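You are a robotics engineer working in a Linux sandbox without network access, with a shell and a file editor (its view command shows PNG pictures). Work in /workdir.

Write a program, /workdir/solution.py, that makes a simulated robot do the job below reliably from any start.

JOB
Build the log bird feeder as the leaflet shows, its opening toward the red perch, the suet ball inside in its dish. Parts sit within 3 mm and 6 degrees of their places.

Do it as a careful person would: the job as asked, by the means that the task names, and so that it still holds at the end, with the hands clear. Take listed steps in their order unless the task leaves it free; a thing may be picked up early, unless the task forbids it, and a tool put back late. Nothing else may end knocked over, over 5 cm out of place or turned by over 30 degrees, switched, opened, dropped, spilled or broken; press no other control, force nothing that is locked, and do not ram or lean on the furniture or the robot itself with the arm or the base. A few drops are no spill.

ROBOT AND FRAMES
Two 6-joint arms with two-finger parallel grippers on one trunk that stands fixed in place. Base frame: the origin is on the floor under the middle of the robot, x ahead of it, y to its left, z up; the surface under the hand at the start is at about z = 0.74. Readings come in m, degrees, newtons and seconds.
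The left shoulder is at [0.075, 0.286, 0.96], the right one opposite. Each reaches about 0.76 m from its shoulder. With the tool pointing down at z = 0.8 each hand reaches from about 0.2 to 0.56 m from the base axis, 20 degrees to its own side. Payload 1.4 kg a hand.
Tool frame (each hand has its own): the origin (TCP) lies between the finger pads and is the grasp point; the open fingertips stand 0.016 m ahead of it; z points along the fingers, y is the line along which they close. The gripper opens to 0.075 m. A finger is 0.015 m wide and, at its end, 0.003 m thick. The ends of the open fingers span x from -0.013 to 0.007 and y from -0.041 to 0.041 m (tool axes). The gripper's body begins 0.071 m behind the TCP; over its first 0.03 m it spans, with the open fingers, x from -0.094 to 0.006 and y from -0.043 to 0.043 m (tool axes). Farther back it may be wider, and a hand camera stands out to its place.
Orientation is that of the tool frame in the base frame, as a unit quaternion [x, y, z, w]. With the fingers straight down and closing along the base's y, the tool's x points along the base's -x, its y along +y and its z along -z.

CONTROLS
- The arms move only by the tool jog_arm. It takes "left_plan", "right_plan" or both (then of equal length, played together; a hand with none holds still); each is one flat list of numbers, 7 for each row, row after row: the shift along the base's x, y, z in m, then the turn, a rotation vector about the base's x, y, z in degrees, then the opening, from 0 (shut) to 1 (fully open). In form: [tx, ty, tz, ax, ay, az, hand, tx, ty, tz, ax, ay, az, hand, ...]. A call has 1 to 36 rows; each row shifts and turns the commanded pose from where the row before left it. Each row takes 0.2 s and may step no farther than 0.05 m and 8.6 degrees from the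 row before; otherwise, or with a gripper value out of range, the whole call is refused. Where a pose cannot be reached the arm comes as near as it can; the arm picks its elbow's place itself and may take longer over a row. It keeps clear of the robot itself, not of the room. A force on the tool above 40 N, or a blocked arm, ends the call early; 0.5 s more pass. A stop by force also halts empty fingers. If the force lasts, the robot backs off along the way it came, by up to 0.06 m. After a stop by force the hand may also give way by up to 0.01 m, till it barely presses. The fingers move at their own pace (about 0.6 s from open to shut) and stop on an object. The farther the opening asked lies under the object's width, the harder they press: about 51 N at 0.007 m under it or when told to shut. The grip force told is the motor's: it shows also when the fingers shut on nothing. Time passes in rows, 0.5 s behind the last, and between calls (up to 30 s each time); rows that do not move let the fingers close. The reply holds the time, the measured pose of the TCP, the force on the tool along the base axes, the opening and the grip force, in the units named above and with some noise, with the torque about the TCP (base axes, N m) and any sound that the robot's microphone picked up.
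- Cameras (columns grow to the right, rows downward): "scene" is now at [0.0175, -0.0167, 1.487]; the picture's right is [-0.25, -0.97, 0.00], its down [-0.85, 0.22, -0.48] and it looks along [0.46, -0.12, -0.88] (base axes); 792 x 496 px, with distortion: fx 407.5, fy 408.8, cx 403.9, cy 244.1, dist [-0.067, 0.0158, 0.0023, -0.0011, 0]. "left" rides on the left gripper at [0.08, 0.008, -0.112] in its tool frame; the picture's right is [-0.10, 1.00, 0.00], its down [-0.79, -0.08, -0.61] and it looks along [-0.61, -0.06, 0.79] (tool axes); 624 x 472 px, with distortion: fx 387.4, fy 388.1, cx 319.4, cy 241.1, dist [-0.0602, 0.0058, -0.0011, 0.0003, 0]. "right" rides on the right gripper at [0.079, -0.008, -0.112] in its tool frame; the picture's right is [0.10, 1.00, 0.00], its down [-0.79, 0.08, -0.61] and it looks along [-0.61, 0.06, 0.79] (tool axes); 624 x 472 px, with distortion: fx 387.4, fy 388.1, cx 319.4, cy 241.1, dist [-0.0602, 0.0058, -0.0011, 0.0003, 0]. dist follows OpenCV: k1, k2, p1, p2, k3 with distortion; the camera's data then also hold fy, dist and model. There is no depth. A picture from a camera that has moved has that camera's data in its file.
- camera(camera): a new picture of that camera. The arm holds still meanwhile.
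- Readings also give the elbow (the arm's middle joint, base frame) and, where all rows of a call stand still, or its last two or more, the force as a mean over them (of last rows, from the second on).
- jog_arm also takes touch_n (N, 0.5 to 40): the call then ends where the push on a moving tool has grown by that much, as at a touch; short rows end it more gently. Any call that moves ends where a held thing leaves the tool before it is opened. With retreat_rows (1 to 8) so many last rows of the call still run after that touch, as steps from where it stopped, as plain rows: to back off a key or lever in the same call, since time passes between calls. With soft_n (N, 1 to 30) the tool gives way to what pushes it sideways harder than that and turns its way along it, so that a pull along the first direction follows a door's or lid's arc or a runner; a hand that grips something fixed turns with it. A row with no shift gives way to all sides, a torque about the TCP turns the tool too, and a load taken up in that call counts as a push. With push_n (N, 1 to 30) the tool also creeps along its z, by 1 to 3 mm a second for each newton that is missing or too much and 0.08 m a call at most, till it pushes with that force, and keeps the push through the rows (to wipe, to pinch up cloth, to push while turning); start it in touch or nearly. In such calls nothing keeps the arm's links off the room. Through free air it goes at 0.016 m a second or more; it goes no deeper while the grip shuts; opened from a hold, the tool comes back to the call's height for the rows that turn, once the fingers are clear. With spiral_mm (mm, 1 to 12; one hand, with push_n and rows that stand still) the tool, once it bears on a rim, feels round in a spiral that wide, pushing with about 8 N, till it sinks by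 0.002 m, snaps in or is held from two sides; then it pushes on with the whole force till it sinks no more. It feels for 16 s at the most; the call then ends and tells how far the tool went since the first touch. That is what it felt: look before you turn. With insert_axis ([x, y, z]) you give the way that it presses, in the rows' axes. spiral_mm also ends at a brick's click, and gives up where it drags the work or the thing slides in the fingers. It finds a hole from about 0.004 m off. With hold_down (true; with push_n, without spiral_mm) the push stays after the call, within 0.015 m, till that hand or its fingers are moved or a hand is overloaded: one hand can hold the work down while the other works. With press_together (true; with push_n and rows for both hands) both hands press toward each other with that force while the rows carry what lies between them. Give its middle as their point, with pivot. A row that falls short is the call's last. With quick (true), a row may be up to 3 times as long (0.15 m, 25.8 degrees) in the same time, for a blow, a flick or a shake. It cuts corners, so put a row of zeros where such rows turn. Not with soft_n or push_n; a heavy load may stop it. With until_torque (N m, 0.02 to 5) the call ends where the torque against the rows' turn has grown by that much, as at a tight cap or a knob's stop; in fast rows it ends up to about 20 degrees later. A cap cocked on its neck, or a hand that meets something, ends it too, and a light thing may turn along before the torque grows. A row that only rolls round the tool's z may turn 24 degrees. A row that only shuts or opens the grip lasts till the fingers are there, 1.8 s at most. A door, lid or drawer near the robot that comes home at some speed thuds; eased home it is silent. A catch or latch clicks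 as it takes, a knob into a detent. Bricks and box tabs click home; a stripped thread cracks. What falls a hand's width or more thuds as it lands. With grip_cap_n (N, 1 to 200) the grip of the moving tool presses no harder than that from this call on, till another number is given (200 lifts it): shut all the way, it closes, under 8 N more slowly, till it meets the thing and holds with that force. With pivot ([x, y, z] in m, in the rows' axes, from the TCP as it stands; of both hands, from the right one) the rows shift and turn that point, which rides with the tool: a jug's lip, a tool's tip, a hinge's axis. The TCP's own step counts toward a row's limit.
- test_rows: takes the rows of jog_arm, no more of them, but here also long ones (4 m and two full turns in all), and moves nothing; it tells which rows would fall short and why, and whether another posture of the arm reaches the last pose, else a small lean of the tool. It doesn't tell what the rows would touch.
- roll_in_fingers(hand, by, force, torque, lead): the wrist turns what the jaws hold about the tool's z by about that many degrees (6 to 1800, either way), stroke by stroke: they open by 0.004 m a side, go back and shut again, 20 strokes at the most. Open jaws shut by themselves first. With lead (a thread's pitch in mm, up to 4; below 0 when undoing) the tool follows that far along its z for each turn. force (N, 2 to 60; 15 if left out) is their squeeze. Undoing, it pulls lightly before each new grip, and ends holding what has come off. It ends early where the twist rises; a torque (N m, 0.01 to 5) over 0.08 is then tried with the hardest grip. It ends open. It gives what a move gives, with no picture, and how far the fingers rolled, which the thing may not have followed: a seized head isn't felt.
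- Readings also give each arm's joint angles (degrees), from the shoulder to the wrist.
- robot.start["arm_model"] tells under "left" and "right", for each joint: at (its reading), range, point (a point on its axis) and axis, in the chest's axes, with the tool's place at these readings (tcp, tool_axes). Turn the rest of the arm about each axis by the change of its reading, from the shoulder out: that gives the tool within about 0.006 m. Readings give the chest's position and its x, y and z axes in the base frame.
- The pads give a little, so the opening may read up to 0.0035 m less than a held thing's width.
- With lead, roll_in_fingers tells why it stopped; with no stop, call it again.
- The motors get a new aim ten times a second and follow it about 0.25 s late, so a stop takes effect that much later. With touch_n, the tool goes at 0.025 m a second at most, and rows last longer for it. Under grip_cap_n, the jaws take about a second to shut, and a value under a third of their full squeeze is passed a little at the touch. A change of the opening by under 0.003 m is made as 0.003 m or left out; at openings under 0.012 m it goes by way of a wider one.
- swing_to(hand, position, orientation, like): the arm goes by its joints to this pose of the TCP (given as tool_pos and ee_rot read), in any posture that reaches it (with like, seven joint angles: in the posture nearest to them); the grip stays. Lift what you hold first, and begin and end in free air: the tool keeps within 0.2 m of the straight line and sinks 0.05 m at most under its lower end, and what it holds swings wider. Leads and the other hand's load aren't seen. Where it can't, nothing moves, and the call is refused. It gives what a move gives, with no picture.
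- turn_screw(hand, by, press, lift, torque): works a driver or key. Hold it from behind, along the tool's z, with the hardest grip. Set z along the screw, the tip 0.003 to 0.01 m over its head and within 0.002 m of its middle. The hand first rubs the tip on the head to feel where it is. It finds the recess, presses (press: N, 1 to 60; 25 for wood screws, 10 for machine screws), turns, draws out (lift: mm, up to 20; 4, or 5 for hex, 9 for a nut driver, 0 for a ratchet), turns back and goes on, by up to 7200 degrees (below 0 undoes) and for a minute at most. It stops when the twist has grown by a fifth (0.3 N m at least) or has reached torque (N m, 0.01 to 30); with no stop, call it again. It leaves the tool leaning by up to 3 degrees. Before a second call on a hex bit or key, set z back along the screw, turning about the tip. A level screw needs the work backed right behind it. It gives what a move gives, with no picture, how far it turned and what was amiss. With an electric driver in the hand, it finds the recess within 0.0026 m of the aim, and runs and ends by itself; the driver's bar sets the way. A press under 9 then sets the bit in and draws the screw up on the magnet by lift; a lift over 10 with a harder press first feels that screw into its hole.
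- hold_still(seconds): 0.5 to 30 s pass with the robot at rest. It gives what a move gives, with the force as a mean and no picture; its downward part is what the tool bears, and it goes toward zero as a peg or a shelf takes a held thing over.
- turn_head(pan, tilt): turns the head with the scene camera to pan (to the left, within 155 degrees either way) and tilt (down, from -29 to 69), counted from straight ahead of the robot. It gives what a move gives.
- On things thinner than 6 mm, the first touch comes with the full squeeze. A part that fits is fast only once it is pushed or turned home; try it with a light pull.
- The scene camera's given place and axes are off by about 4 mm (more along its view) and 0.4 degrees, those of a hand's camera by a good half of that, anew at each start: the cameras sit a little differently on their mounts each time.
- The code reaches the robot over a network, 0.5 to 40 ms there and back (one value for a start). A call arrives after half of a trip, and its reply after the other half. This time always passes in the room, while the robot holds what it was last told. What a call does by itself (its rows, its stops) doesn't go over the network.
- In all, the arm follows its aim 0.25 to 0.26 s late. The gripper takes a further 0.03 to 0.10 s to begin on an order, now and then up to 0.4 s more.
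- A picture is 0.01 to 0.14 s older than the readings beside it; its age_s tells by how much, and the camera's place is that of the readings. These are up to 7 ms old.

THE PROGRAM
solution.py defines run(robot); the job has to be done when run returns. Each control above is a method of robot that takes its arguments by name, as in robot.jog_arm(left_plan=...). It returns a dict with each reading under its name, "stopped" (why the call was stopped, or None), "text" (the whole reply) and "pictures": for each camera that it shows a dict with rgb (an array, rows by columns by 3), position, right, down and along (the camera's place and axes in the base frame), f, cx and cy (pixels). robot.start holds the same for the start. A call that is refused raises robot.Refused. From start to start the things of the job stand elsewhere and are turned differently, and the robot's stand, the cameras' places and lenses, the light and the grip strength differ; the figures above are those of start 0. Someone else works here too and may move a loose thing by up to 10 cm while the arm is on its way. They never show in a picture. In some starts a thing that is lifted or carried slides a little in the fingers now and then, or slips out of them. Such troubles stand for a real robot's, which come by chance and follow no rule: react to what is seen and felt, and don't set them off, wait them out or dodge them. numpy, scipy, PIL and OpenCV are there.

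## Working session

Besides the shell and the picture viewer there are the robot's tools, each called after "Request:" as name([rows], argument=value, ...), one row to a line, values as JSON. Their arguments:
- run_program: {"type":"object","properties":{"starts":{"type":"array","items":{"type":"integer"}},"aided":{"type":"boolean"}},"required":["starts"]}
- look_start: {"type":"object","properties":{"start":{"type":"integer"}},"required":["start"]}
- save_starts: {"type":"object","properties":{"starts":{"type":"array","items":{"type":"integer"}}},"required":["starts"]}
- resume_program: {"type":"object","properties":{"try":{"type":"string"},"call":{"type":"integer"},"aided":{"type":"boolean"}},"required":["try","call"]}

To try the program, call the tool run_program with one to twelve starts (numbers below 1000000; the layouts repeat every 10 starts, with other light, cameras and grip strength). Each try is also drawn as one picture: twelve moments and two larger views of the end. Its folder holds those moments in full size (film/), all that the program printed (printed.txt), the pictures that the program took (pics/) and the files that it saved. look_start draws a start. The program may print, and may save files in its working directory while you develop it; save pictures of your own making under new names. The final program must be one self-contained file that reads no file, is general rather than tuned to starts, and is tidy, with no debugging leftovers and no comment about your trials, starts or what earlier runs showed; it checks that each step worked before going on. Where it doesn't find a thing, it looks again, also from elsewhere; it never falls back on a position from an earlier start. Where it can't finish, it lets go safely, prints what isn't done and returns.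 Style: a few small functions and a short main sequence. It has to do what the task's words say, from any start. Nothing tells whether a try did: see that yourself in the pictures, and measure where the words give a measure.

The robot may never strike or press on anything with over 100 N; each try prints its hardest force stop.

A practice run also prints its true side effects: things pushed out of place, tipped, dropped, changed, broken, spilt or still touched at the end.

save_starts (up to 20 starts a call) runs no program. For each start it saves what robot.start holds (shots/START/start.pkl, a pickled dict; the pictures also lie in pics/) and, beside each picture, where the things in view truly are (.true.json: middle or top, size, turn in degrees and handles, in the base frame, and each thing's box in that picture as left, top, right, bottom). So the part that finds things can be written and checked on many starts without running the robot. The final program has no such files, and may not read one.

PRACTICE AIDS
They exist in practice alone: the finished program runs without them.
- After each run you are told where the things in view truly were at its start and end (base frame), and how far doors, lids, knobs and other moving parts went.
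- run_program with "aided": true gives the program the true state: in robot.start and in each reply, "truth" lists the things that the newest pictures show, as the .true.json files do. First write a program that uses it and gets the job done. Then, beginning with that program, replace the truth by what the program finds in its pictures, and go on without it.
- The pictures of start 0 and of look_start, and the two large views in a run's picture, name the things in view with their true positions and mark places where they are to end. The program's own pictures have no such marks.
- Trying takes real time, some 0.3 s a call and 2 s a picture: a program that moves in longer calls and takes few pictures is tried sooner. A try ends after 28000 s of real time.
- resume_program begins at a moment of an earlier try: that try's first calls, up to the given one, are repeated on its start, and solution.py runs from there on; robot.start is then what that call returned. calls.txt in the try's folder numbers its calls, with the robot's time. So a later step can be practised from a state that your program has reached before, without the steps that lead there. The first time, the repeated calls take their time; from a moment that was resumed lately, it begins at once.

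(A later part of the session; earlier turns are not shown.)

View /workdir/view/m0.png

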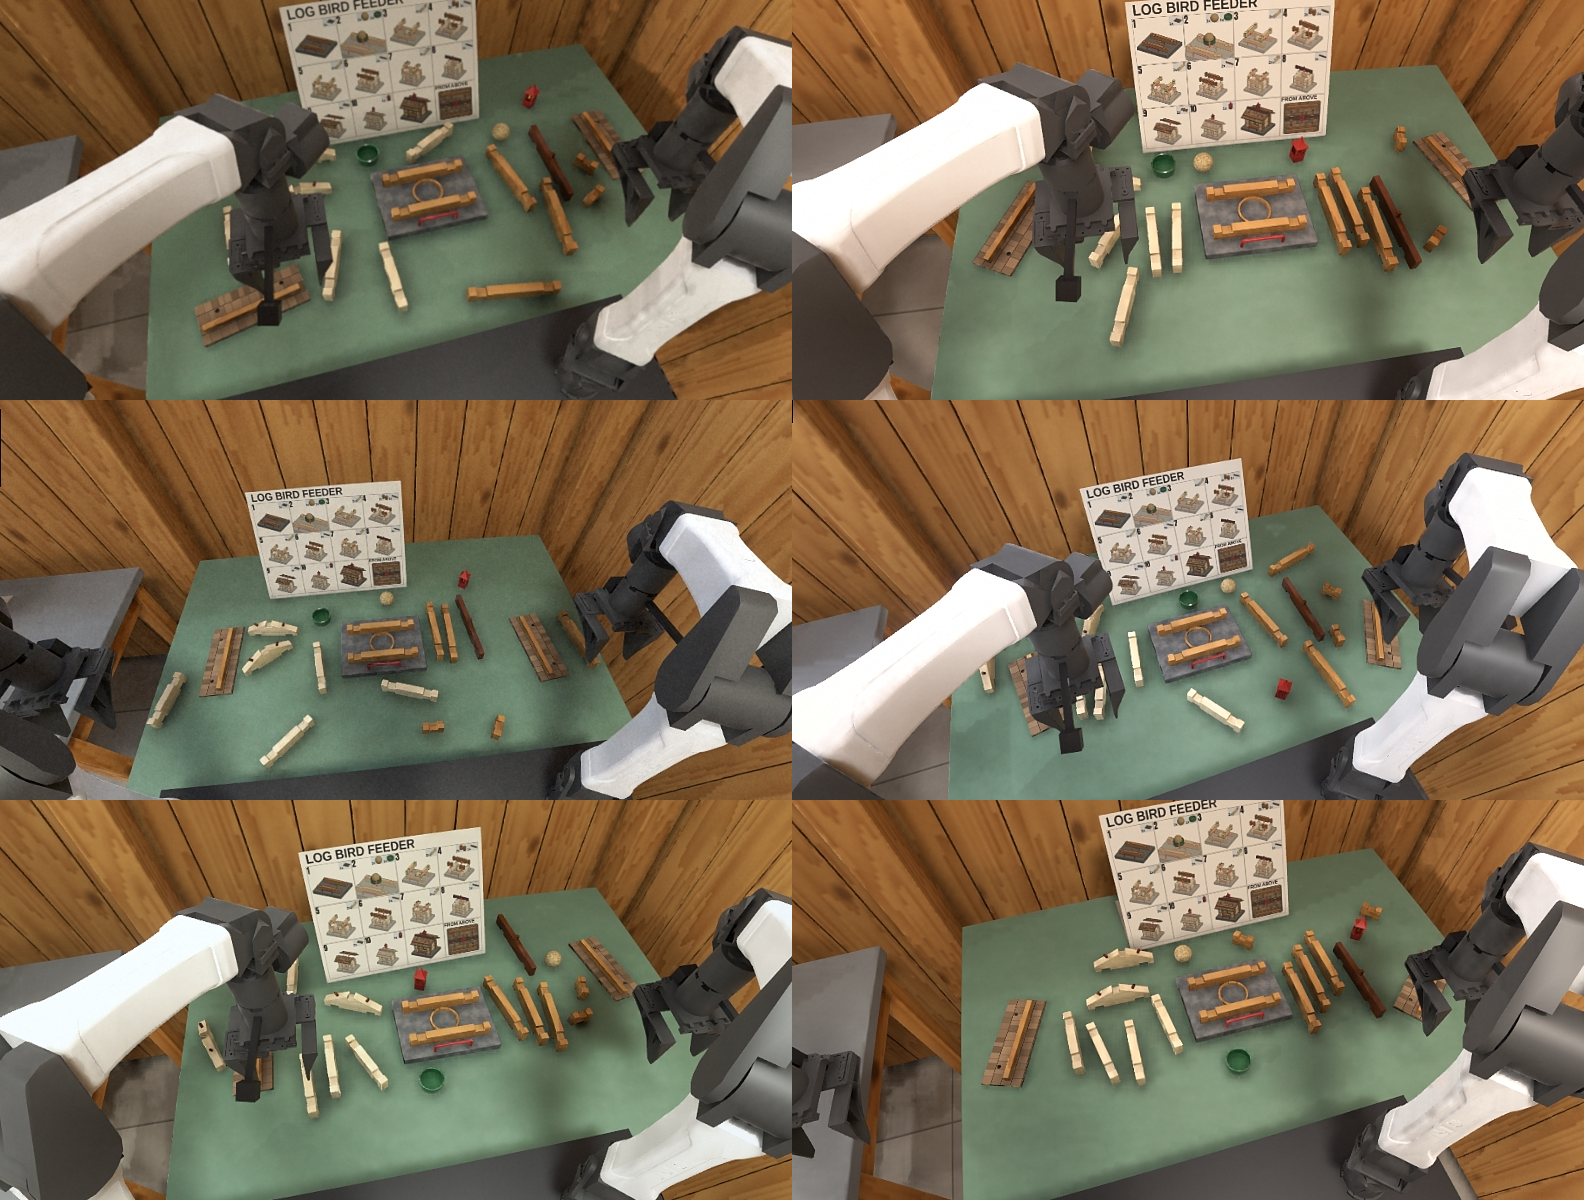

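View /workdir/view/m1.png

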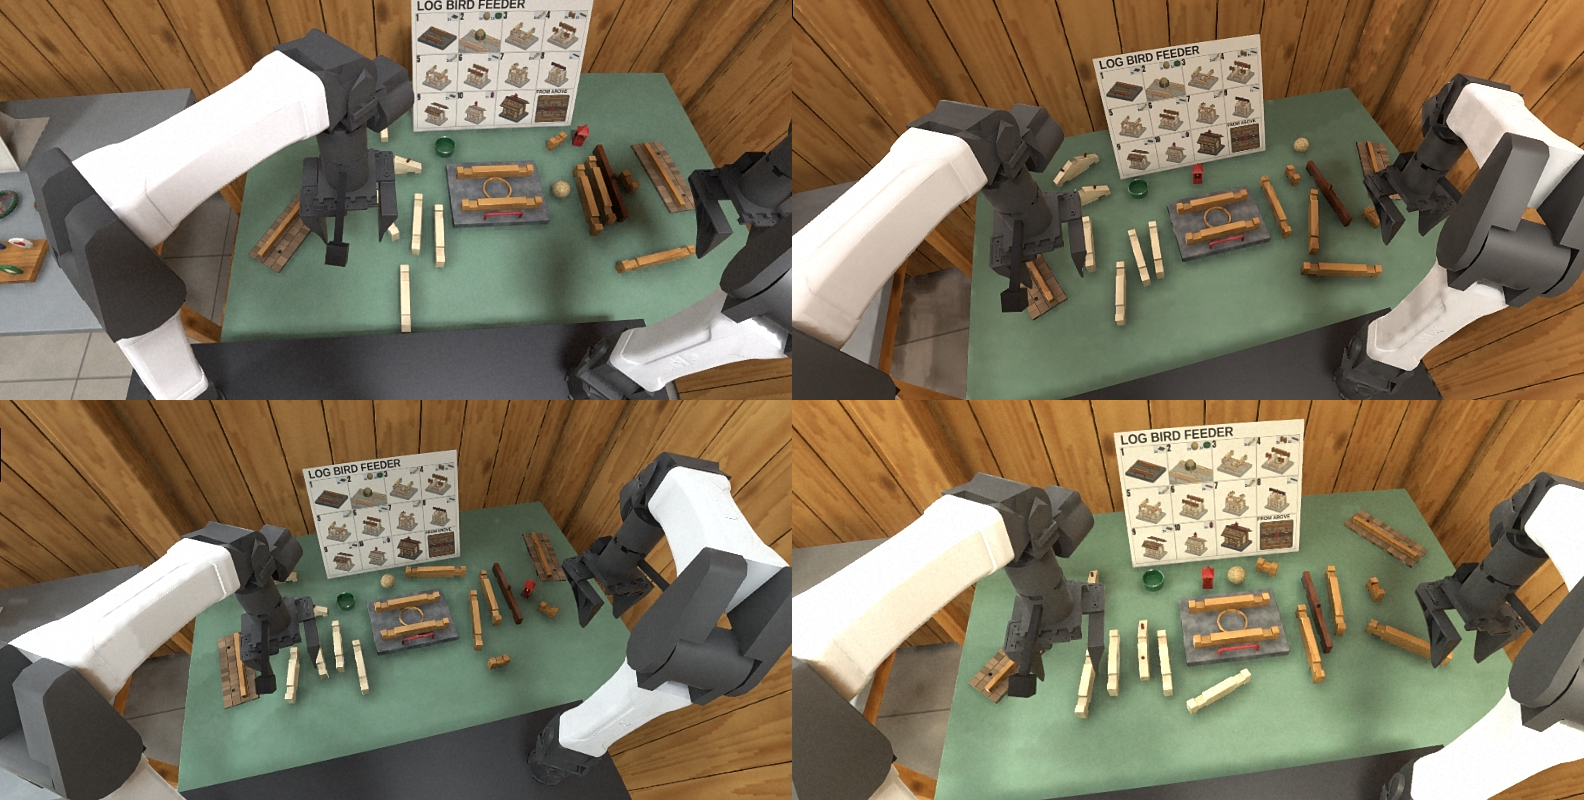

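```bash
cd /workdir; cat > dev/geo.py <<'E'
import numpy as np, cv2
def K(p): return np.array([[p['f'],0,p['cx']],[0,p['fy'],p['cy']],[0,0,1.]])
def Rm(p): return np.stack([p['right'],p['down'],p['along']],1)
def ray(p,uv):
    n=cv2.undistortPoints(np.array(uv,float).reshape(-1,1,2),K(p),np.array(p['dist'])).reshape(-1,2)
    return np.c_[n,np.ones(len(n))]@Rm(p).T
def onz(p,uv,z):
    r=ray(p,uv); o=np.array(p['position']); return o+r*((z-o[2])/r[:,2])[:,None]
E
python3 - <<'E'
import sys; sys.path.insert(0,'dev')
from geo import *
import pickle
np.set_printoptions(precision=3,suppress=True)
d=pickle.load(open('shots/2/start.pkl','rb')); p=d['pictures']['scene']
print(d['text'])
b=onz(p,[(270,199),(406,188)],.74); print(b)
for z in (.95,1,1.03,1.06): 
    t=onz(p,[(246,92),(401,81)],z); print(z,t,np.linalg.norm(t[0]-t[1]),np.linalg.norm(b[0]-b[1]))
print(onz(p,[(342,223),(419,216),(427,268),(342,276)],.75))
for s in range(20):
    d=pickle.load(open(f'shots/{s}/start.pkl','rb'))
    print(s,d['left_tool_pos'],d['right_tool_pos'],d['head pan, tilt'],[(c,p['f'],p['rgb'].shape[:2]) for c,p in d['pictures'].items()], d['pictures']['scene']['position'])
E
```

```text
clock: 0.0
left_tool_pos: [0.2309, 0.4893, 1.0172]
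left_ee_rot: [-0.004, 1.0, 0.002, -0.004]
left_wrist_force: [0.8, 0.1, -0.6]
left_moment: [-0.04, 0.03, -0.01]
left_opening: 0.075
left_finger_force: 0.0
left_joint angles: [-41.2, 3.8, 0.0, 92.2, 84.2, 90.5, -40.7]
left_elbow: [0.0878, 0.3251, 1.223]
right_tool_pos: [0.2805, -0.4263, 0.9906]
right_ee_rot: [0.004, 1.0, -0.003, -0.007]
right_wrist_force: [0.2, -0.2, -0.8]
right_moment: [0.02, -0.01, 0.0]
right_opening: 0.075
right_finger_force: 0.0
right_joint angles: [-25.2, 5.2, 0.0, 96.9, 78.5, 90.6, -24.8]
right_elbow: [0.0989, -0.3191, 1.223]
chest position: [-0.0001, 0.0001, 0.96]
chest axes: [[1.0, -0.0004, 0.0], [0.0004, 1.0, 0.0], [0.0, 0.0, 1.0]]
head pan, tilt: [-6.7, 57.0]
[[ 0.721  0.323  0.74 ]
 [ 0.715 -0.096  0.74 ]]
0.95 [[ 0.963  0.353  0.95 ]
 [ 0.957 -0.109  0.95 ]] 0.4619700799612777 0.41825017369859085
1 [[ 0.877  0.32   1.   ]
 [ 0.871 -0.1    1.   ]] 0.41936863400394847 0.41825017369859085
1.03 [[ 0.825  0.3    1.03 ]
 [ 0.819 -0.094  1.03 ]] 0.3938077664295509 0.41825017369859085
1.06 [[ 0.773  0.28   1.06 ]
 [ 0.768 -0.088  1.06 ]] 0.36824689885515344 0.41825017369859085
[[ 0.595  0.102  0.75 ]
 [ 0.594 -0.119  0.75 ]
 [ 0.424 -0.115  0.75 ]
 [ 0.426  0.104  0.75 ]]
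0 [0.2661, 0.0689, 0.9672] [0.2351, -0.4896, 0.9671] [-14.7, 61.3] [('scene', 407.5, (496, 792)), ('right', 387.4, (472, 624)), ('left', 387.4, (472, 624))] [ 0.018 -0.017  1.487]
1 [0.324, 0.0882, 0.967] [0.2495, -0.4771, 0.9866] [-7.9, 59.4] [('scene', 443.6, (496, 792)), ('right', 387.4, (472, 624)), ('left', 387.4, (472, 624))] [ 0.021 -0.009  1.489]
2 [0.2309, 0.4893, 1.0172] [0.2805, -0.4263, 0.9906] [-6.7, 57.0] [('scene', 326.5, (496, 792)), ('right', 387.4, (472, 624)), ('left', 387.4, (472, 624))] [ 0.024 -0.008  1.492]
3 [0.2678, 0.0493, 0.9917] [0.2336, -0.4874, 1.0211] [-18.8, 56.1] [('scene', 359.3, (496, 792)), ('right', 387.4, (472, 624)), ('left', 387.4, (472, 624))] [ 0.022 -0.023  1.493]
4 [0.3136, 0.1138, 0.9678] [0.2419, -0.489, 0.9671] [-10.6, 58.1] [('scene', 392.3, (496, 792)), ('right', 387.4, (472, 624)), ('left', 387.4, (472, 624))] [ 0.022 -0.013  1.491]
5 [0.2891, 0.4126, 0.9652] [0.2219, -0.5039, 0.9669] [-16.7, 60.4] [('scene', 404.1, (496, 792)), ('right', 387.4, (472, 624)), ('left', 387.4, (472, 624))] [ 0.018 -0.019  1.488]
6 [0.2702, 0.0483, 1.0079] [0.2216, -0.499, 1.0083] [-3.1, 63.4] [('scene', 378.8, (496, 792)), ('right', 387.4, (472, 624)), ('left', 387.4, (472, 624))] [ 0.017 -0.003  1.485]
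7 [0.3065, 0.131, 1.0106] [0.2516, -0.4721, 0.9659] [-14.8, 58.9] [('scene', 365.7, (496, 792)), ('right', 387.4, (472, 624)), ('left', 387.4, (472, 624))] [ 0.02  -0.018  1.49 ]
8 [0.3111, 0.1206, 0.9673] [0.2636, -0.4525, 1.0117] [-13.0, 60.3] [('scene', 323.4, (496, 792)), ('right', 387.4, (472, 624)), ('left', 387.4, (472, 624))] [ 0.019 -0.015  1.488]
9 [0.3063, 0.1324, 0.991] [0.2586, -0.4607, 0.9663] [-7.2, 58.4] [('scene', 400.9, (496, 792)), ('right', 387.4, (472, 624)), ('left', 387.4, (472, 624))] [ 0.022 -0.009  1.49 ]
10 [0.3214, 0.0957, 0.9675] [0.2364, -0.4886, 1.0034] [-16.5, 61.9] [('scene', 422.0, (496, 792)), ('right', 387.4, (472, 624)), ('left', 387.4, (472, 624))] [ 0.016 -0.018  1.486]
11 [0.3146, 0.1102, 0.9677] [0.2499, -0.4776, 1.017] [-10.4, 59.9] [('scene', 398.2, (496, 792)), ('right', 387.4, (472, 624)), ('left', 387.4, (472, 624))] [ 0.02  -0.012  1.489]
12 [0.3389, 0.2067, 0.9673] [0.2808, -0.4267, 0.9642] [0.8, 61.9] [('scene', 438.2, (496, 792)), ('right', 387.4, (472, 624)), ('left', 387.4, (472, 624))] [0.019 0.001 1.486]
13 [0.3164, 0.106, 0.9677] [0.3172, -0.2365, 0.9672] [-12.9, 58.5] [('scene', 356.5, (496, 792)), ('right', 387.4, (472, 624)), ('left', 387.4, (472, 624))] [ 0.021 -0.015  1.49 ]
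14 [0.3183, 0.0987, 0.9677] [0.2405, -0.4855, 1.0237] [6.2, 55.9] [('scene', 372.3, (496, 792)), ('right', 387.4, (472, 624)), ('left', 387.4, (472, 624))] [0.025 0.008 1.493]
15 [0.289, 0.4128, 0.9651] [0.2225, -0.5048, 1.0294] [-17.8, 59.2] [('scene', 368.1, (496, 792)), ('right', 387.4, (472, 624)), ('left', 387.4, (472, 624))] [ 0.019 -0.021  1.49 ]
16 [0.2676, 0.0523, 0.9678] [0.2235, -0.5037, 0.9968] [-16.3, 62.2] [('scene', 375.5, (496, 792)), ('right', 387.4, (472, 624)), ('left', 387.4, (472, 624))] [ 0.016 -0.018  1.486]
17 [0.3125, 0.1163, 0.9674] [0.2523, -0.4728, 0.9872] [-11.2, 58.1] [('scene', 393.5, (496, 792)), ('right', 387.4, (472, 624)), ('left', 387.4, (472, 624))] [ 0.022 -0.013  1.491]
18 [0.2974, 0.1516, 0.9671] [0.2651, -0.4534, 0.9942] [-2.7, 57.7] [('scene', 390.0, (496, 792)), ('right', 387.4, (472, 624)), ('left', 387.4, (472, 624))] [ 0.024 -0.003  1.491]
19 [0.3086, 0.1292, 0.9675] [0.2594, -0.4618, 0.9663] [-4.8, 57.8] [('scene', 374.3, (496, 792)), ('right', 387.4, (472, 624)), ('left', 387.4, (472, 624))] [ 0.024 -0.006  1.491]
```

```bash
cd /workdir; cat > solution.py <<'E'
import numpy as np, pickle, os, sys, time
from scipy.spatial.transform import Rotation as Rot
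DOWN=np.diag([-1.,1,-1])
def Rz(a): return Rot.from_euler('z',a,degrees=True).as_matrix()
def Ry(a): return Rot.from_euler('y',a,degrees=True).as_matrix()
def run(robot):
    print(os.getcwd(), os.path.exists('/workdir/dev/geo.py'), sys.version, os.cpu_count())
    print(robot.start.get('truth'))
    log=[]
    def go(h,p,R):
        try:
            r=robot.swing_to(hand=h,position=list(map(float,p)),orientation=list(Rot.from_matrix(R).as_quat()))
            print(np.round(p,4),r[h+'_tool_pos'],r[h+'_joint angles'],r['clock'])
            return r
        except robot.Refused as e: print('refused',e)
    def pic(c):
        r=robot.camera(camera=c); log.append(r); return r
    r=go('right',[0.15,-0.55,1.05],Rz(-60)@DOWN); print(r['text'])
    pic('scene')
    n=np.array([-.866,0,.5]); up=np.array([.5,0,.866]); o=np.array([.718,.113,.74])
    for v in (.22,.135,.05):
        for y in (.15,.05,-.05,-.15):
            c=o+up*v+np.array([0,y,0])
            R=Ry(-42)@DOWN
            cam=c+n*.175
            p=cam-R@np.array([.08,.008,-.112])
            if go('left',p,R): pic('left')
    r=go('left',[0.3,0.3,1.0],DOWN)
    r=robot.jog_arm(left_plan=[0,0,-.01,0,0,0,1]*3); print(r['text']); print(r.keys(), r['pictures'].keys())
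    r=robot.jog_arm(left_plan=[0,0,0,0,0,0,1]*3); print(r['text'])
    r=robot.test_rows(left_plan=[0.5,0,0,0,0,0,1]); print(r)
    pickle.dump(log,open('log.pkl','wb'))
E
```

```text
(no output)
```

Request:
run_program(starts=[2], aided=true)

```text
start 2: the program crashed; ended at 0 s after 1 calls; force stops 0; side effects: none; picture: runs/003_start2/film.png
truly, at the start (base frame, m): pale cross log middle [0.362, -0.058, 0.756], turned -109.0 degrees; pale cross log middle [0.453, 0.165, 0.756], turned 8.0 degrees; pale cross log middle [0.402, 0.546, 0.756], turned -14.0 degrees; pale cross log middle [0.267, 0.232, 0.756], turned 133.0 degrees; long log middle [0.537, -0.148, 0.756], turned 1.0 degrees; long log middle [0.525, -0.186, 0.756], turned -2.0 degrees; long log middle [0.466, -0.54, 0.756], turned -171.0 degrees; corner stub middle [0.246, -0.252, 0.756], turned 153.0 degrees; corner stub middle [0.263, -0.1, 0.756], turned 90.0 degrees; pale gable middle [0.589, 0.303, 0.764], turned -96.0 degrees; pale gable middle [0.501, 0.307, 0.764], turned 124.0 degrees; dark ridge beam middle [0.543, -0.247, 0.762], turned 6.0 degrees; shingle roof panel middle [0.513, 0.434, 0.75], turned 0.0 degrees; shingle roof panel middle [0.464, -0.428, 0.75], turned -173.0 degrees; red bell turret middle [0.708, -0.268, 0.773], turned -37.0 degrees; green feed dish middle [0.622, 0.167, 0.75], turned 100.0 degrees
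truly, at the end (base frame, m): pale cross log middle [0.362, -0.058, 0.756], turned -109.0 degrees; pale cross log middle [0.453, 0.165, 0.756], turned 8.0 degrees; pale cross log middle [0.402, 0.546, 0.756], turned -14.0 degrees; pale cross log middle [0.267, 0.232, 0.756], turned 133.0 degrees; long log middle [0.537, -0.148, 0.756], turned 1.0 degrees; long log middle [0.525, -0.186, 0.756], turned -2.0 degrees; long log middle [0.466, -0.54, 0.756], turned -171.0 degrees; corner stub middle [0.246, -0.252, 0.756], turned 153.0 degrees; corner stub middle [0.263, -0.1, 0.756], turned 90.0 degrees; pale gable middle [0.589, 0.303, 0.764], turned -96.0 degrees; pale gable middle [0.501, 0.307, 0.764], turned 124.0 degrees; dark ridge beam middle [0.543, -0.247, 0.762], turned 6.0 degrees; shingle roof panel middle [0.513, 0.434, 0.75], turned 0.0 degrees; shingle roof panel middle [0.464, -0.428, 0.75], turned -173.0 degrees; red bell turret middle [0.708, -0.268, 0.773], turned -37.0 degrees; green feed dish middle [0.622, 0.167, 0.75], turned 100.0 degrees
s log', 'centre': [0.402, 0.546, 0.756], 'size': [0.14, 0.018, 0.032], 'yaw': -14.0, 'tilt': 0, 'foot_top_z': [0.74, 0.772]}, {'name': 'pale cross log', 'centre': [0.267, 0.232, 0.756], 'size': [0.14, 0.018, 0.032], 'yaw': 133.0, 'tilt': 0, 'foot_top_z': [0.74, 0.772]}, {'name': 'long log', 'centre': [0.537, -0.148, 0.756], 'size': [0.18, 0.018, 0.032], 'yaw': 1.0, 'tilt': 0, 'foot_top_z': [0.74, 0.772]}, {'name': 'long log', 'centre': [0.525, -0.186, 0.756], 'size': [0.18, 0.018, 0.032], 'yaw': -2.0, 'tilt': 0, 'foot_top_z': [0.74, 0.772]}, {'name': 'long log', 'centre': [0.466, -0.54, 0.756], 'size': [0.18, 0.018, 0.032], 'yaw': -171.0, 'tilt': 0, 'foot_top_z': [0.74, 0.772]}, {'name': 'corner stub', 'centre':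 [0.246, -0.252, 0.756], 'size': [0.05, 0.018, 0.032], 'yaw': 153.0, 'tilt': 0, 'foot_top_z': [0.74, 0.772]}, {'name': 'corner stub', 'centre': [0.263, -0.1, 0.756], 'size': [0.05, 0.018, 0.032], 'yaw': 90.0, 'tilt': 0, 'foot_top_z': [0.74, 0.772]}, {'name': 'pale gable', 'centre': [0.589, 0.303, 0.764], 'size': [0.14, 0.018, 0.049], 'yaw': -96.0, 'tilt': 0, 'foot_top_z': [0.74, 0.789]}, {'name': 'pale gable', 'centre': [0.501, 0.307, 0.764], 'size': [0.14, 0.018, 0.049], 'yaw': 124.0, 'tilt': 0, 'foot_top_z': [0.74, 0.789]}, {'name': 'dark ridge beam', 'centre': [0.543, -0.247, 0.762], 'size': [0.21, 0.014, 0.044], 'yaw': 6.0, 'tilt': 0, 'foot_top_z': [0.74, 0.784]}, {'name': 'shingle roof panel', 'centre': [0.513, 0.434, 0.75], 'size': [0.21, 0.085, 0.02], 'yaw': 0.0, 'tilt': 0, 'foot_top_z': [0.74, 0.76]}, {'name': 'shingle roof panel', 'centre': [0.464, -0.428, 0.75], 'size': [0.21, 0.085, 0.02], 'yaw': -173.0, 'tilt': 0, 'foot_top_z': [0.74, 0.76]}, {'name': 'red bell turret', 'centre': [0.708, -0.268, 0.773], 'size': [0.028, 0.028, 0.066], 'yaw': -37.0, 'tilt': 0, 'foot_top_z': [0.74, 0.806]}, {'name': 'green feed dish', 'centre': [0.622, 0.167, 0.75], 'size': [0.054, 0.054, 0.02], 'yaw': 100.0, 'tilt': 0, 'foot_top_z': [0.74, 0.76]}]
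refused it found no way there; nothing moved
Traceback (most recent call last):
  File "solution.py", line 18, in run
    r=go('right',[0.15,-0.55,1.05],Rz(-60)@DOWN); print(r['text'])
                                                        ~^^^^^^^^
TypeError: 'NoneType' object is not subscriptable
```

```bash
cd /workdir; head -c 300 runs/003_start2/printed.txt; sed -i "s/r=go('right',\[0.15,-0.55,1.05\],Rz(-60)@DOWN); print(r\['text'\])/r=go('right',[0.12,-0.56,0.98],Rz(-75)@DOWN)/; /robot.start.get/d" solution.py
```

```text
/workdir/runs/003_start2 True 3.13.15 (main, Aug  5 2026, 12:25:43) [GCC 15.3.0] 2
[{'name': 'pale cross log', 'centre': [0.362, -0.058, 0.756], 'size': [0.14, 0.018, 0.032], 'yaw': -109.0, 'tilt': 0, 'foot_top_z': [0.74, 0.772]}, {'name': 'pale cross log', 'centre': [0.453, 0.165, 0.756], 'size': [
```

Request:
run_program(starts=[2], aided=true)

```text
start 2: the program ran to its end; ended at 5 s after 18 calls; force stops 0; side effects: none; picture: runs/004_start2/film.png
truly, at the start (base frame, m): pale cross log middle [0.362, -0.058, 0.756], turned -109.0 degrees; pale cross log middle [0.453, 0.165, 0.756], turned 8.0 degrees; pale cross log middle [0.402, 0.546, 0.756], turned -14.0 degrees; pale cross log middle [0.267, 0.232, 0.756], turned 133.0 degrees; long log middle [0.537, -0.148, 0.756], turned 1.0 degrees; long log middle [0.525, -0.186, 0.756], turned -2.0 degrees; long log middle [0.466, -0.54, 0.756], turned -171.0 degrees; corner stub middle [0.246, -0.252, 0.756], turned 153.0 degrees; corner stub middle [0.263, -0.1, 0.756], turned 90.0 degrees; pale gable middle [0.589, 0.303, 0.764], turned -96.0 degrees; pale gable middle [0.501, 0.307, 0.764], turned 124.0 degrees; dark ridge beam middle [0.543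, -0.247, 0.762], turned 6.0 degrees; shingle roof panel middle [0.513, 0.434, 0.75], turned 0.0 degrees; shingle roof panel middle [0.464, -0.428, 0.75], turned -173.0 degrees; red bell turret middle [0.708, -0.268, 0.773], turned -37.0 degrees; green feed dish middle [0.622, 0.167, 0.75], turned 100.0 degrees
truly, at the end (base frame, m): pale cross log middle [0.362, -0.058, 0.756], turned -109.0 degrees; pale cross log middle [0.453, 0.165, 0.756], turned 8.0 degrees; pale cross log middle [0.402, 0.546, 0.756], turned -14.0 degrees; pale cross log middle [0.267, 0.232, 0.756], turned 133.0 degrees; long log middle [0.537, -0.148, 0.756], turned 1.0 degrees; long log middle [0.525, -0.186, 0.756], turned -2.0 degrees; long log middle [0.466, -0.54, 0.756], turned -171.0 degrees; corner stub middle [0.246, -0.252, 0.756], turned 153.0 degrees; corner stub middle [0.263, -0.1, 0.756], turned 90.0 degrees; pale gable middle [0.589, 0.303, 0.764], turned -96.0 degrees; pale gable middle [0.501, 0.307, 0.764], turned 124.0 degrees; dark ridge beam middle [0.543, -0.247, 0.762], turned 6.0 degrees; shingle roof panel middle [0.513, 0.434, 0.75], turned 0.0 degrees; shingle roof panel middle [0.464, -0.428, 0.75], turned -173.0 degrees; red bell turret middle [0.708, -0.268, 0.773], turned -37.0 degrees; green feed dish middle [0.622, 0.167, 0.75], turned 100.0 degrees
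 here)', 'left hand would fall short': 'row 1 (row 1: joint 4 at its end (1 is at the shoulder); short by 0.34 m and 0.0 degrees; no clear posture reaches the last pose from here)', 'truth': [{'name': 'pale cross log', 'centre': [0.362, -0.058, 0.756], 'size': [0.14, 0.018, 0.032], 'yaw': -109.0, 'tilt': 0, 'foot_top_z': [0.74, 0.772]}, {'name': 'pale cross log', 'centre': [0.453, 0.165, 0.756], 'size': [0.14, 0.018, 0.032], 'yaw': 8.0, 'tilt': 0, 'foot_top_z': [0.74, 0.772]}, {'name': 'pale cross log', 'centre': [0.402, 0.546, 0.756], 'size': [0.14, 0.018, 0.032], 'yaw': -14.0, 'tilt': 0, 'foot_top_z': [0.74, 0.772]}, {'name': 'pale cross log', 'centre': [0.267, 0.232, 0.756], 'size': [0.14, 0.018, 0.032], 'yaw': 133.0, 'tilt': 0, 'foot_top_z': [0.74, 0.772]}, {'name': 'long log', 'centre': [0.537, -0.148, 0.756], 'size': [0.18, 0.018, 0.032], 'yaw': 1.0, 'tilt': 0, 'foot_top_z': [0.74, 0.772]}, {'name': 'long log', 'centre': [0.525, -0.186, 0.756], 'size': [0.18, 0.018, 0.032], 'yaw': -2.0, 'tilt': 0, 'foot_top_z': [0.74, 0.772]}, {'name': 'long log', 'centre': [0.466, -0.54, 0.756], 'size': [0.18, 0.018, 0.032], 'yaw': -171.0, 'tilt': 0, 'foot_top_z': [0.74, 0.772]}, {'name': 'corner stub', 'centre': [0.246, -0.252, 0.756], 'size': [0.05, 0.018, 0.032], 'yaw': 153.0, 'tilt': 0, 'foot_top_z': [0.74, 0.772]}, {'name': 'corner stub', 'centre': [0.263, -0.1, 0.756], 'size': [0.05, 0.018, 0.032], 'yaw': 90.0, 'tilt': 0, 'foot_top_z': [0.74, 0.772]}, {'name': 'pale gable', 'centre': [0.589, 0.303, 0.764], 'size': [0.14, 0.018, 0.049], 'yaw': -96.0, 'tilt': 0, 'foot_top_z': [0.74, 0.789]}, {'name': 'pale gable', 'centre': [0.501, 0.307, 0.764], 'size': [0.14, 0.018, 0.049], 'yaw': 124.0, 'tilt': 0, 'foot_top_z': [0.74, 0.789]}, {'name': 'dark ridge beam', 'centre': [0.543, -0.247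, 0.762], 'size': [0.21, 0.014, 0.044], 'yaw': 6.0, 'tilt': 0, 'foot_top_z': [0.74, 0.784]}, {'name': 'shingle roof panel', 'centre': [0.513, 0.434, 0.75], 'size': [0.21, 0.085, 0.02], 'yaw': 0.0, 'tilt': 0, 'foot_top_z': [0.74, 0.76]}, {'name': 'shingle roof panel', 'centre': [0.464, -0.428, 0.75], 'size': [0.21, 0.085, 0.02], 'yaw': -173.0, 'tilt': 0, 'foot_top_z': [0.74, 0.76]}, {'name': 'red bell turret', 'centre': [0.708, -0.268, 0.773], 'size': [0.028, 0.028, 0.066], 'yaw': -37.0, 'tilt': 0, 'foot_top_z': [0.74, 0.806]}, {'name': 'green feed dish', 'centre': [0.622, 0.167, 0.75], 'size': [0.054, 0.054, 0.02], 'yaw': 100.0, 'tilt': 0, 'foot_top_z': [0.74, 0.76]}], 'pictures': {}}
```

```bash
cd /workdir; cut -c1-420 runs/004_start2/printed.txt; ls runs/004_start2 runs/004_start2/pics; cat runs/004_start2/calls.txt | cut -c1-200 | tail -5
```

```text
/workdir/runs/004_start2 True 3.13.15 (main, Aug  5 2026, 12:25:43) [GCC 15.3.0] 2
[ 0.12 -0.56  0.98] [0.1179, -0.5593, 0.981] [-76.5, 8.2, 0.0, 95.6, 76.3, 90.7, -2.9] 1.3
refused it found no way there; nothing moved
refused it found no way there; nothing moved
refused it found no way there; nothing moved
refused it found no way there; nothing moved
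refused it found no way there; nothing moved
refused it found no way there; nothing moved
refused it found no way there; nothing moved
refused it found no way there; nothing moved
refused it found no way there; nothing moved
refused it found no way there; nothing moved
refused it found no way there; nothing moved
refused it found no way there; nothing moved
[0.3 0.3 1. ] [0.2988, 0.3018, 1.0] [-0.1, 2.9, 0.0, 97.2, 80.5, 90.0, -1.9] 2.6
clock: 3.7
left_tool_pos: [0.2973, 0.3003, 0.9703]
left_ee_rot: [0.003, 1.0, 0.0, -0.007]
left_wrist_force: [3.0, 0.4, 1.3]
left_moment: [0.01, 0.08, -0.04]
left_opening: 0.075
left_finger_force: 0.1
left_joint angles: [0.0, 2.8, 0.0, 104.0, 73.9, 90.0, -0.3]
left_elbow: [0.093, 0.3, 1.2241]
right_tool_pos: [0.1183, -0.559, 0.9808]
right_ee_rot: [0.605, 0.796, -0.004, -0.004]
right_wrist_force: [0.4, -0.7, 2.3]
right_moment: [0.05, 0.04, 0.02]
right_opening: 0.075
right_finger_force: 0.1
right_joint angles: [-76.5, 8.2, 0.0, 95.6, 76.3, 90.6, -2.1]
right_elbow: [0.0729, -0.3559, 1.2209]
left joints allow a turn about the tool's z of: [120.0, -120.0]
chest position: [-0.0001, 0.0001, 0.96]
chest axes: [[1.0, 0.0, 0.0], [0.0, 1.0, 0.0], [0.0, 0.0, 1.0]]
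head pan, tilt: [-6.7, 57.0]
dict_keys(['stopped', 'text', 'clock', 'left_tool_pos', 'left_ee_rot', 'left_wrist_force', 'left_moment', 'left_opening', 'left_finger_force', 'left_joint angles', 'left_elbow', 'right_tool_pos', 'right_ee_rot', 'right_wrist_force', 'right_moment', 'right_opening', 'right_finger_force', 'right_joint angles', 'right_elbow', "left joints allow a turn about the tool's z of", 'chest position', 'chest axes', 'head pan, ti
clock: 4.8
left_tool_pos: [0.2988, 0.3005, 0.9699]
left_ee_rot: [0.003, 1.0, 0.0, -0.004]
left_wrist_force: [3.1, -0.4, 1.1]
left_mean force: [2.68, -0.21, 1.07]
left_moment: [-0.04, 0.03, -0.04]
left_opening: 0.075
left_finger_force: 0.1
left_joint angles: [0.0, 2.8, 0.0, 104.1, 73.5, 90.0, -0.3]
left_elbow: [0.093, 0.3, 1.2241]
right_tool_pos: [0.1183, -0.559, 0.9808]
right_ee_rot: [0.605, 0.796, -0.004, -0.004]
right_wrist_force: [0.8, -0.9, 1.7]
right_mean force: [-0.1, -1.25, 1.57]
right_moment: [0.03, 0.05, 0.06]
right_opening: 0.075
right_finger_force: 0.1
right_joint angles: [-76.5, 8.2, 0.0, 95.6, 76.3, 90.6, -2.1]
right_elbow: [0.0729, -0.3559, 1.2209]
left joints allow a turn about the tool's z of: [120.0, -120.0]
chest position: [-0.0001, 0.0001, 0.96]
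chest axes: [[1.0, 0.0, 0.0], [0.0, 1.0, 0.0], [0.0, 0.0, 1.0]]
head pan, tilt: [-6.7, 57.0]
{'stopped': None, 'text': 'left hand would fall short: row 1 (row 1: joint 4 at its end (1 is at the shoulder); short by 0.34 m and 0.0 degrees; no clear posture reaches the last pose from here)', 'left hand would fall short': 'row 1 (row 1: joint 4 at its end (1 is at the shoulder); short by 0.34 m and 0.0 degrees; no clear posture reaches the last pose from here)', 'truth': [{'name': 'pale cross log', 'centre': [0.
runs/004_start2:
calls.txt
film
film.png
log.pkl
pics
printed.txt
solution.py

runs/004_start2/pics:
000_left.json
000_left.png
000_right.json
000_right.png
000_scene.json
000_scene.png
002_scene.json
002_scene.png
2 1.3 s camera
3 2.6 s swing_to
4 3.7 s jog_arm
5 4.8 s jog_arm
6 4.8 s test_rows
```

```bash
cd /workdir; python3 - <<'E'
import pickle, numpy as np
from scipy.spatial.transform import Rotation as Rot
np.set_printoptions(precision=4,suppress=True,linewidth=150)
for s in (0,2,13):
  d=pickle.load(open(f'shots/{s}/start.pkl','rb'))
  for h in ('left','right'):
    m=d['arm_model'][h]
    q=np.array([0,0,0,90,90,90,0.])
    R=np.eye(3);t=np.zeros(3); P=[];A=[]
    for i in range(7):
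        a=np.array(m['axis'][i]);p=np.array(m['point'][i])
        P.append(R@p+t);A.append(R@a)
        if i==2: continue
        r=Rot.from_rotvec(a/np.linalg.norm(a)*np.radians(q[i]-m['at'][i])).as_matrix()
        t=R@(p-r@p)+t;R=R@r
    if s==0: print(np.c_[P,A])
    print(h,R@m['tcp']+t,(R@np.array(m['tool_axes']).T).ravel())
    p=d['pictures'][h]; Rt=Rot.from_quat(d[h+'_ee_rot']).as_matrix()
    print(' cam',Rt.T@(p['position']-d[h+'_tool_pos']),Rt.T@p['right'],Rt.T@p['down'],Rt.T@p['along'],p['cx'],p['cy'],p['dist'])
  print(d['pictures']['scene']['cx'],d['pictures']['scene']['dist'])
E
```

```text
[[ 0.06    0.3    -0.0409  0.      0.     -1.    ]
 [ 0.08    0.3     0.      0.      1.      0.    ]
 [ 0.08    0.3     0.      0.      0.      0.    ]
 [ 0.08    0.3     0.264   0.      1.     -0.    ]
 [ 0.325   0.3     0.324   0.      1.     -0.    ]
 [ 0.3645  0.2999  0.2501  1.     -0.      0.0001]
 [ 0.325   0.3     0.2147 -0.     -0.      1.    ]]
left [0.281  0.3    0.0837] [-1.      0.0001  0.      0.0001  1.0001  0.     -0.     -0.     -1.    ]
 cam [ 0.0797  0.008  -0.1117] [-0.0983  0.9952 -0.0006] [-0.7871 -0.0782 -0.6117] [-0.6088 -0.0596  0.7911] 319.4 241.1 [-0.0602  0.0058 -0.0011  0.0003  0.    ]
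[[ 0.06   -0.3    -0.0409  0.      0.      1.    ]
 [ 0.08   -0.3    -0.     -0.0001  1.      0.    ]
 [ 0.08   -0.3    -0.      0.      0.      0.    ]
 [ 0.0799 -0.3     0.264  -0.0001  1.      0.    ]
 [ 0.325  -0.2999  0.324  -0.0001  1.      0.    ]
 [ 0.3645 -0.3     0.25   -1.     -0.0001 -0.    ]
 [ 0.3251 -0.3     0.2147 -0.      0.     -1.    ]]
right [ 0.281  -0.2999  0.0837] [-1.     -0.0001 -0.     -0.0001  1.      0.      0.      0.     -1.    ]
 cam [ 0.0803 -0.0087 -0.1115] [ 0.0954  0.9955 -0.0013] [-0.7881  0.0748 -0.6111] [-0.6082  0.0593  0.7915] 319.4 241.1 [-0.0602  0.0058 -0.0011  0.0003  0.    ]
403.9 [-0.067   0.0158  0.0023 -0.0011  0.    ]
left [0.281  0.3    0.0837] [-1.     -0.      0.0001  0.      1.     -0.0001 -0.     -0.0001 -1.    ]
 cam [ 0.0792  0.0079 -0.1119] [-0.0973  0.9953 -0.0027] [-0.7882 -0.0787 -0.6102] [-0.6076 -0.0573  0.7921] 319.4 241.1 [-0.0602  0.0058 -0.0011  0.0003  0.    ]
right [ 0.281  -0.3     0.0837] [-1.     -0.0001  0.     -0.0001  1.      0.      0.      0.     -1.    ]
 cam [ 0.0806 -0.0088 -0.1113] [ 0.0977  0.9952 -0.0045] [-0.788   0.0746 -0.6111] [-0.6078  0.0633  0.7916] 319.4 241.1 [-0.0602  0.0058 -0.0011  0.0003  0.    ]
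403.9 [-0.067   0.0158  0.0023 -0.0011  0.    ]
left [0.281  0.3    0.0837] [-1.      0.0001 -0.      0.0001  1.0001 -0.     -0.     -0.     -1.    ]
 cam [ 0.0795  0.0079 -0.1121] [-0.0987  0.9951 -0.    ] [-0.7868 -0.078  -0.6122] [-0.6092 -0.0604  0.7906] 319.4 241.1 [-0.0602  0.0058 -0.0011  0.0003  0.    ]
right [ 0.281  -0.3     0.0837] [-1.      0.0001 -0.0001  0.0001  1.     -0.      0.0001  0.     -1.0001]
 cam [ 0.0807 -0.0089 -0.1113] [ 0.098   0.9951 -0.0006] [-0.7856  0.0769 -0.6139] [-0.6109  0.0607  0.7894] 319.4 241.1 [-0.0602  0.0058 -0.0011  0.0003  0.    ]
403.9 [-0.067   0.0158  0.0023 -0.0011  0.    ]
```

View /workdir/runs/004_start2/film.png

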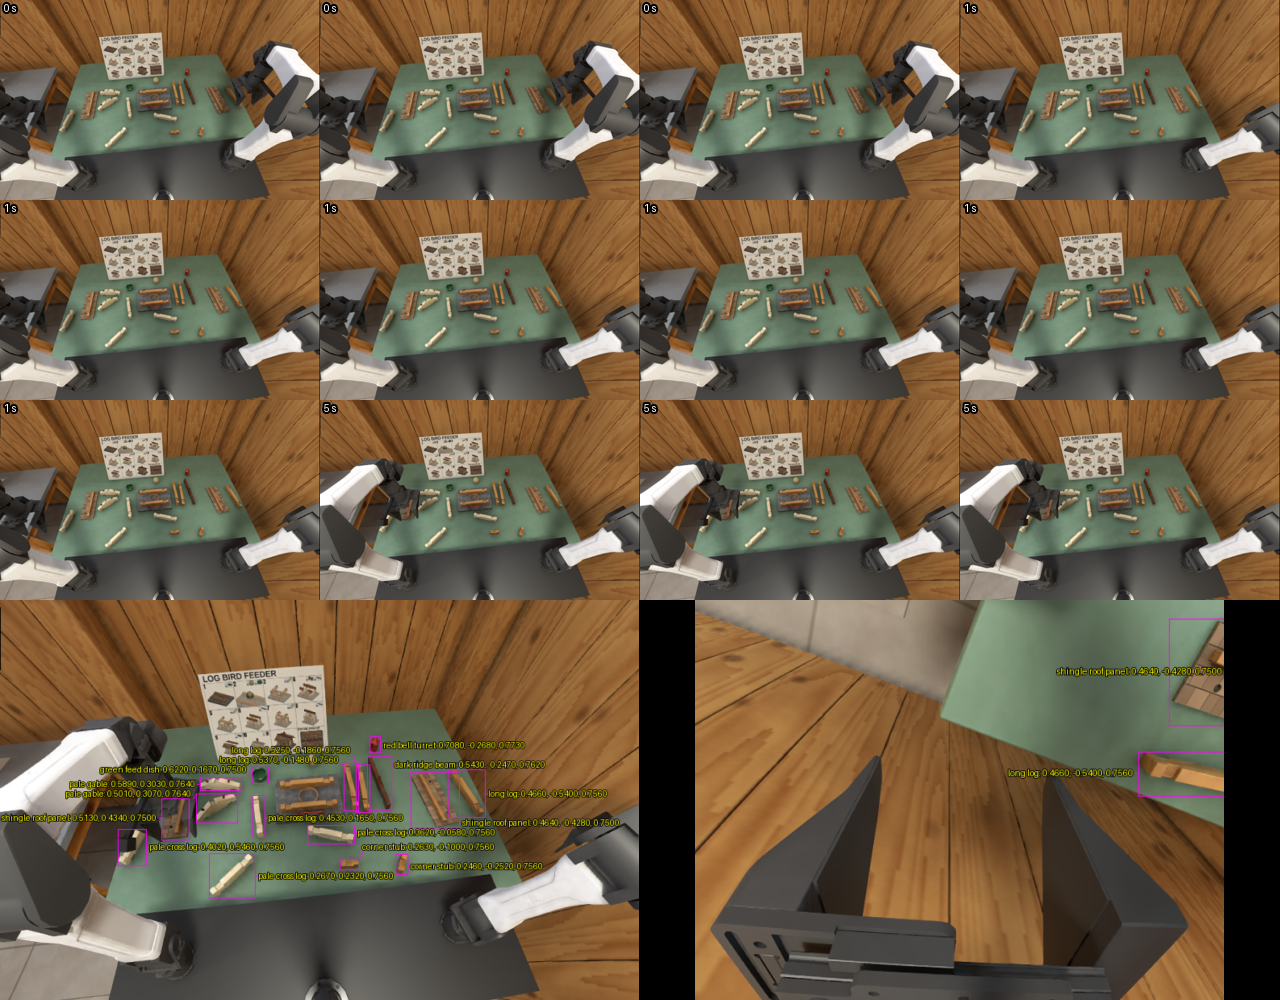

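```bash
cd /workdir; cat > dev/kin.py <<'E'
import numpy as np, math
from scipy.spatial.transform import Rotation as Rot
DOWN=np.diag([-1.,1,-1])
def Rx(a): c,s=math.cos(math.radians(a)),math.sin(math.radians(a)); return np.array([[1,0,0],[0,c,-s],[0,s,c]])
def Ry(a): c,s=math.cos(math.radians(a)),math.sin(math.radians(a)); return np.array([[c,0,s],[0,1,0],[-s,0,c]])
def Rz(a): c,s=math.cos(math.radians(a)),math.sin(math.radians(a)); return np.array([[c,-s,0],[s,c,0],[0,0,1]])
SIDE={'left':1,'right':-1}
LO=np.array([-140,-88,14,-88,-88,-118.]);HI=np.array([140,118,175,88,88,118.])
L1=.264;L2=math.hypot(.245,.06);A2=math.degrees(math.atan2(.06,.245))
def ik(h,p,R):
    W=np.asarray(p)-R@[.044,0,.1663]-[.06,.3*SIDE[h],.96]
    a1=math.degrees(math.atan2(W[1],W[0]))
    M=Rz(-a1)@R@DOWN
    a5=math.asin(-M[1,2]); ph=math.atan2(M[0,2],M[2,2]); a6=math.atan2(M[1,0],M[1,1])
    r=math.hypot(W[0],W[1])-.02+.074*math.sin(ph); z=W[2]+.074*math.cos(ph)
    c=(r*r+z*z-L1*L1-L2*L2)/(2*L1*L2)
    if abs(c)>1: return None
    e=math.acos(c); a2=math.atan2(r,z)-math.atan2(L2*math.sin(e),L1+L2*c)
    q2=math.degrees(a2);q3=math.degrees(e)+A2
    q=np.array([a1,q2,q3,math.degrees(ph)+180-q2-q3,math.degrees(a5),math.degrees(a6)])
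    return q if (q>LO).all() and (q<HI).all() else None
E
python3 - <<'E'
import sys; sys.path.insert(0,'dev')
from kin import *
import pickle
np.set_printoptions(precision=2,suppress=True,linewidth=150)
d=pickle.load(open('shots/0/start.pkl','rb'))
for h in SIDE: print(ik(h,d[h+'_tool_pos'],Rot.from_quat(d[h+'_ee_rot']).as_matrix()),d[h+'_joint angles'])
E
cat > solution.py <<'E'
import numpy as np, pickle, os, sys, time
sys.path.insert(0,'/workdir/dev')
from kin import *
def run(robot):
    log=[]
    def go(h,p,R):
        try:
            r=robot.swing_to(hand=h,position=list(map(float,p)),orientation=list(Rot.from_matrix(R).as_quat()))
            print(np.round(p,4),r[h+'_tool_pos'],r[h+'_joint angles'],r['clock'])
            return r
        except robot.Refused as e: print('refused',e)
    def pic(c):
        r=robot.camera(camera=c); log.append(r); return r
    r=go('right',[0.2,-0.5,0.98],Rz(-60)@DOWN)
    n=np.array([-.866,0,.5]); up=np.array([.5,0,.866]); o=np.array([.718,.113,.74])
    for v in (.22,.135,.05):
        for y in (.15,.05,-.05,-.15):
            c=o+up*v+np.array([0,y,0])
            yaw=np.degrees(np.arctan2(c[1]-.3,c[0]-.06))
            R=Rz(yaw)@Ry(-52)@DOWN
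            look=R@np.array([-.28,-.02,.96])
            for dist in np.arange(.175,.4,.005):
                p=c-look*dist-R@np.array([.08,.008,-.112])
                q=ik('left',p,R)
                if q is not None and q[2]>32 and p[2]>.81 and (p-o)@n>.05: break
            print(dist)
            if go('left',p,R): pic('left')
    r=go('left',[0.3,0.3,1.0],DOWN)
    pickle.dump(log,open('log.pkl','wb'))
E
```

```text
[-42.95  14.76  90.69  74.21   0.31  42.37] [43.0, 14.7, 0.0, 90.8, 74.2, 90.3, 42.4]
[-40.66   4.3  103.17  72.89  -0.46  40.2 ] [-40.6, 4.4, 0.0, 103.1, 73.0, 90.5, -40.1]
```

Request:
run_program(starts=[2], aided=true)

```text
start 2: the program ran to its end; ended at 13 s after 26 calls; force stops 0; side effects: none; picture: runs/005_start2/film.png
truly, at the start (base frame, m): pale cross log middle [0.362, -0.058, 0.756], turned -109.0 degrees; pale cross log middle [0.453, 0.165, 0.756], turned 8.0 degrees; pale cross log middle [0.402, 0.546, 0.756], turned -14.0 degrees; pale cross log middle [0.267, 0.232, 0.756], turned 133.0 degrees; long log middle [0.537, -0.148, 0.756], turned 1.0 degrees; long log middle [0.525, -0.186, 0.756], turned -2.0 degrees; long log middle [0.466, -0.54, 0.756], turned -171.0 degrees; corner stub middle [0.246, -0.252, 0.756], turned 153.0 degrees; corner stub middle [0.263, -0.1, 0.756], turned 90.0 degrees; pale gable middle [0.589, 0.303, 0.764], turned -96.0 degrees; pale gable middle [0.501, 0.307, 0.764], turned 124.0 degrees; dark ridge beam middle [0.543, -0.247, 0.762], turned 6.0 degrees; shingle roof panel middle [0.513, 0.434, 0.75], turned 0.0 degrees; shingle roof panel middle [0.464, -0.428, 0.75], turned -173.0 degrees; red bell turret middle [0.708, -0.268, 0.773], turned -37.0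 degrees; green feed dish middle [0.622, 0.167, 0.75], turned 100.0 degrees
truly, at the end (base frame, m): pale cross log middle [0.362, -0.058, 0.756], turned -109.0 degrees; pale cross log middle [0.453, 0.165, 0.756], turned 8.0 degrees; pale cross log middle [0.402, 0.546, 0.756], turned -14.0 degrees; pale cross log middle [0.267, 0.232, 0.756], turned 133.0 degrees; long log middle [0.537, -0.148, 0.756], turned 1.0 degrees; long log middle [0.525, -0.186, 0.756], turned -2.0 degrees; long log middle [0.466, -0.54, 0.756], turned -171.0 degrees; corner stub middle [0.246, -0.252, 0.756], turned 153.0 degrees; corner stub middle [0.263, -0.1, 0.756], turned 90.0 degrees; pale gable middle [0.589, 0.303, 0.764], turned -96.0 degrees; pale gable middle [0.501, 0.307, 0.764], turned 124.0 degrees; dark ridge beam middle [0.543, -0.247, 0.762], turned 6.0 degrees; shingle roof panel middle [0.513, 0.434, 0.75], turned 0.0 degrees; shingle roof panel middle [0.464, -0.428, 0.75], turned -173.0 degrees; red bell turret middle [0.708, -0.268, 0.773], turned -37.0 degrees; green feed dish middle [0.622, 0.167, 0.75], turned 100.0 degrees
[ 0.2  -0.5   0.98] [0.1971, -0.5005, 0.9804] [-55.5, 3.7, 0.0, 100.8, 76.1, 90.7, 2.3] 1.1
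0.3100000000000001
[0.6776 0.2684 1.0394] [0.6734, 0.2686, 1.0368] [3.0, 49.6, 0.0, 32.8, 46.9, 90.1, -1.3] 2.5
0.3250000000000001
[0.6659 0.1904 1.045 ] [0.6679, 0.1898, 1.0452] [10.4, 49.5, 0.0, 32.0, 46.1, 90.3, -0.1] 3.3
0.36000000000000015
[0.6396 0.1203 1.0579] [0.6419, 0.1205, 1.0558] [17.1, 46.8, 0.0, 34.4, 46.4, 90.0, 0.0] 4.1
0.4000000000000002
[0.6137 0.057  1.0728] [0.6172, 0.0552, 1.079] [23.7, 51.1, 0.0, 21.4, 53.9, 90.1, 0.0] 5.0
0.21000000000000002
[0.7278 0.2621 0.9288] [0.719, 0.2649, 0.925] [3.2, 63.2, 0.0, 32.5, 34.7, 90.4, -0.1] 5.9
0.22500000000000003
[0.7146 0.1728 0.9343] [0.7122, 0.1735, 0.9267] [11.0, 63.0, 0.0, 33.4, 32.6, 90.1, 0.0] 6.7
0.26000000000000006
[0.6858 0.0926 0.9473] [0.6847, 0.0936, 0.9421] [18.3, 59.5, 0.0, 36.8, 32.4, 90.1, 0.1] 7.5
0.3050000000000001
[0.6525 0.0227 0.964 ] [0.6549, 0.0217, 0.9618] [25.1, 58.7, 0.0, 34.4, 34.5, 90.3, 0.2] 8.3
0.175
[0.7178 0.2599 0.8422] [0.7098, 0.2626, 0.8386] [3.5, 61.3, 0.0, 55.8, 13.4, 90.6, -0.1] 9.3
0.175
[0.7176 0.1635 0.8422] [0.7202, 0.1628, 0.848] [11.8, 65.2, 0.0, 48.5, 13.1, 90.4, 0.1] 10.1
0.19
[0.7048 0.0718 0.8478] [0.7089, 0.0693, 0.8543] [19.7, 71.0, 0.0, 35.8, 19.6, 90.5, 0.1] 11.0
0.23500000000000004
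[ 0.6691 -0.0042  0.8644] [0.6713, -0.0053, 0.8619] [26.6, 69.5, 0.0, 36.4, 21.6, 90.2, 0.2] 11.8
[0.3 0.3 1. ] [0.3045, 0.3007, 1.0008] [0.0, 2.6, 0.0, 97.0, 79.2, 90.1, -0.4] 13.2
```

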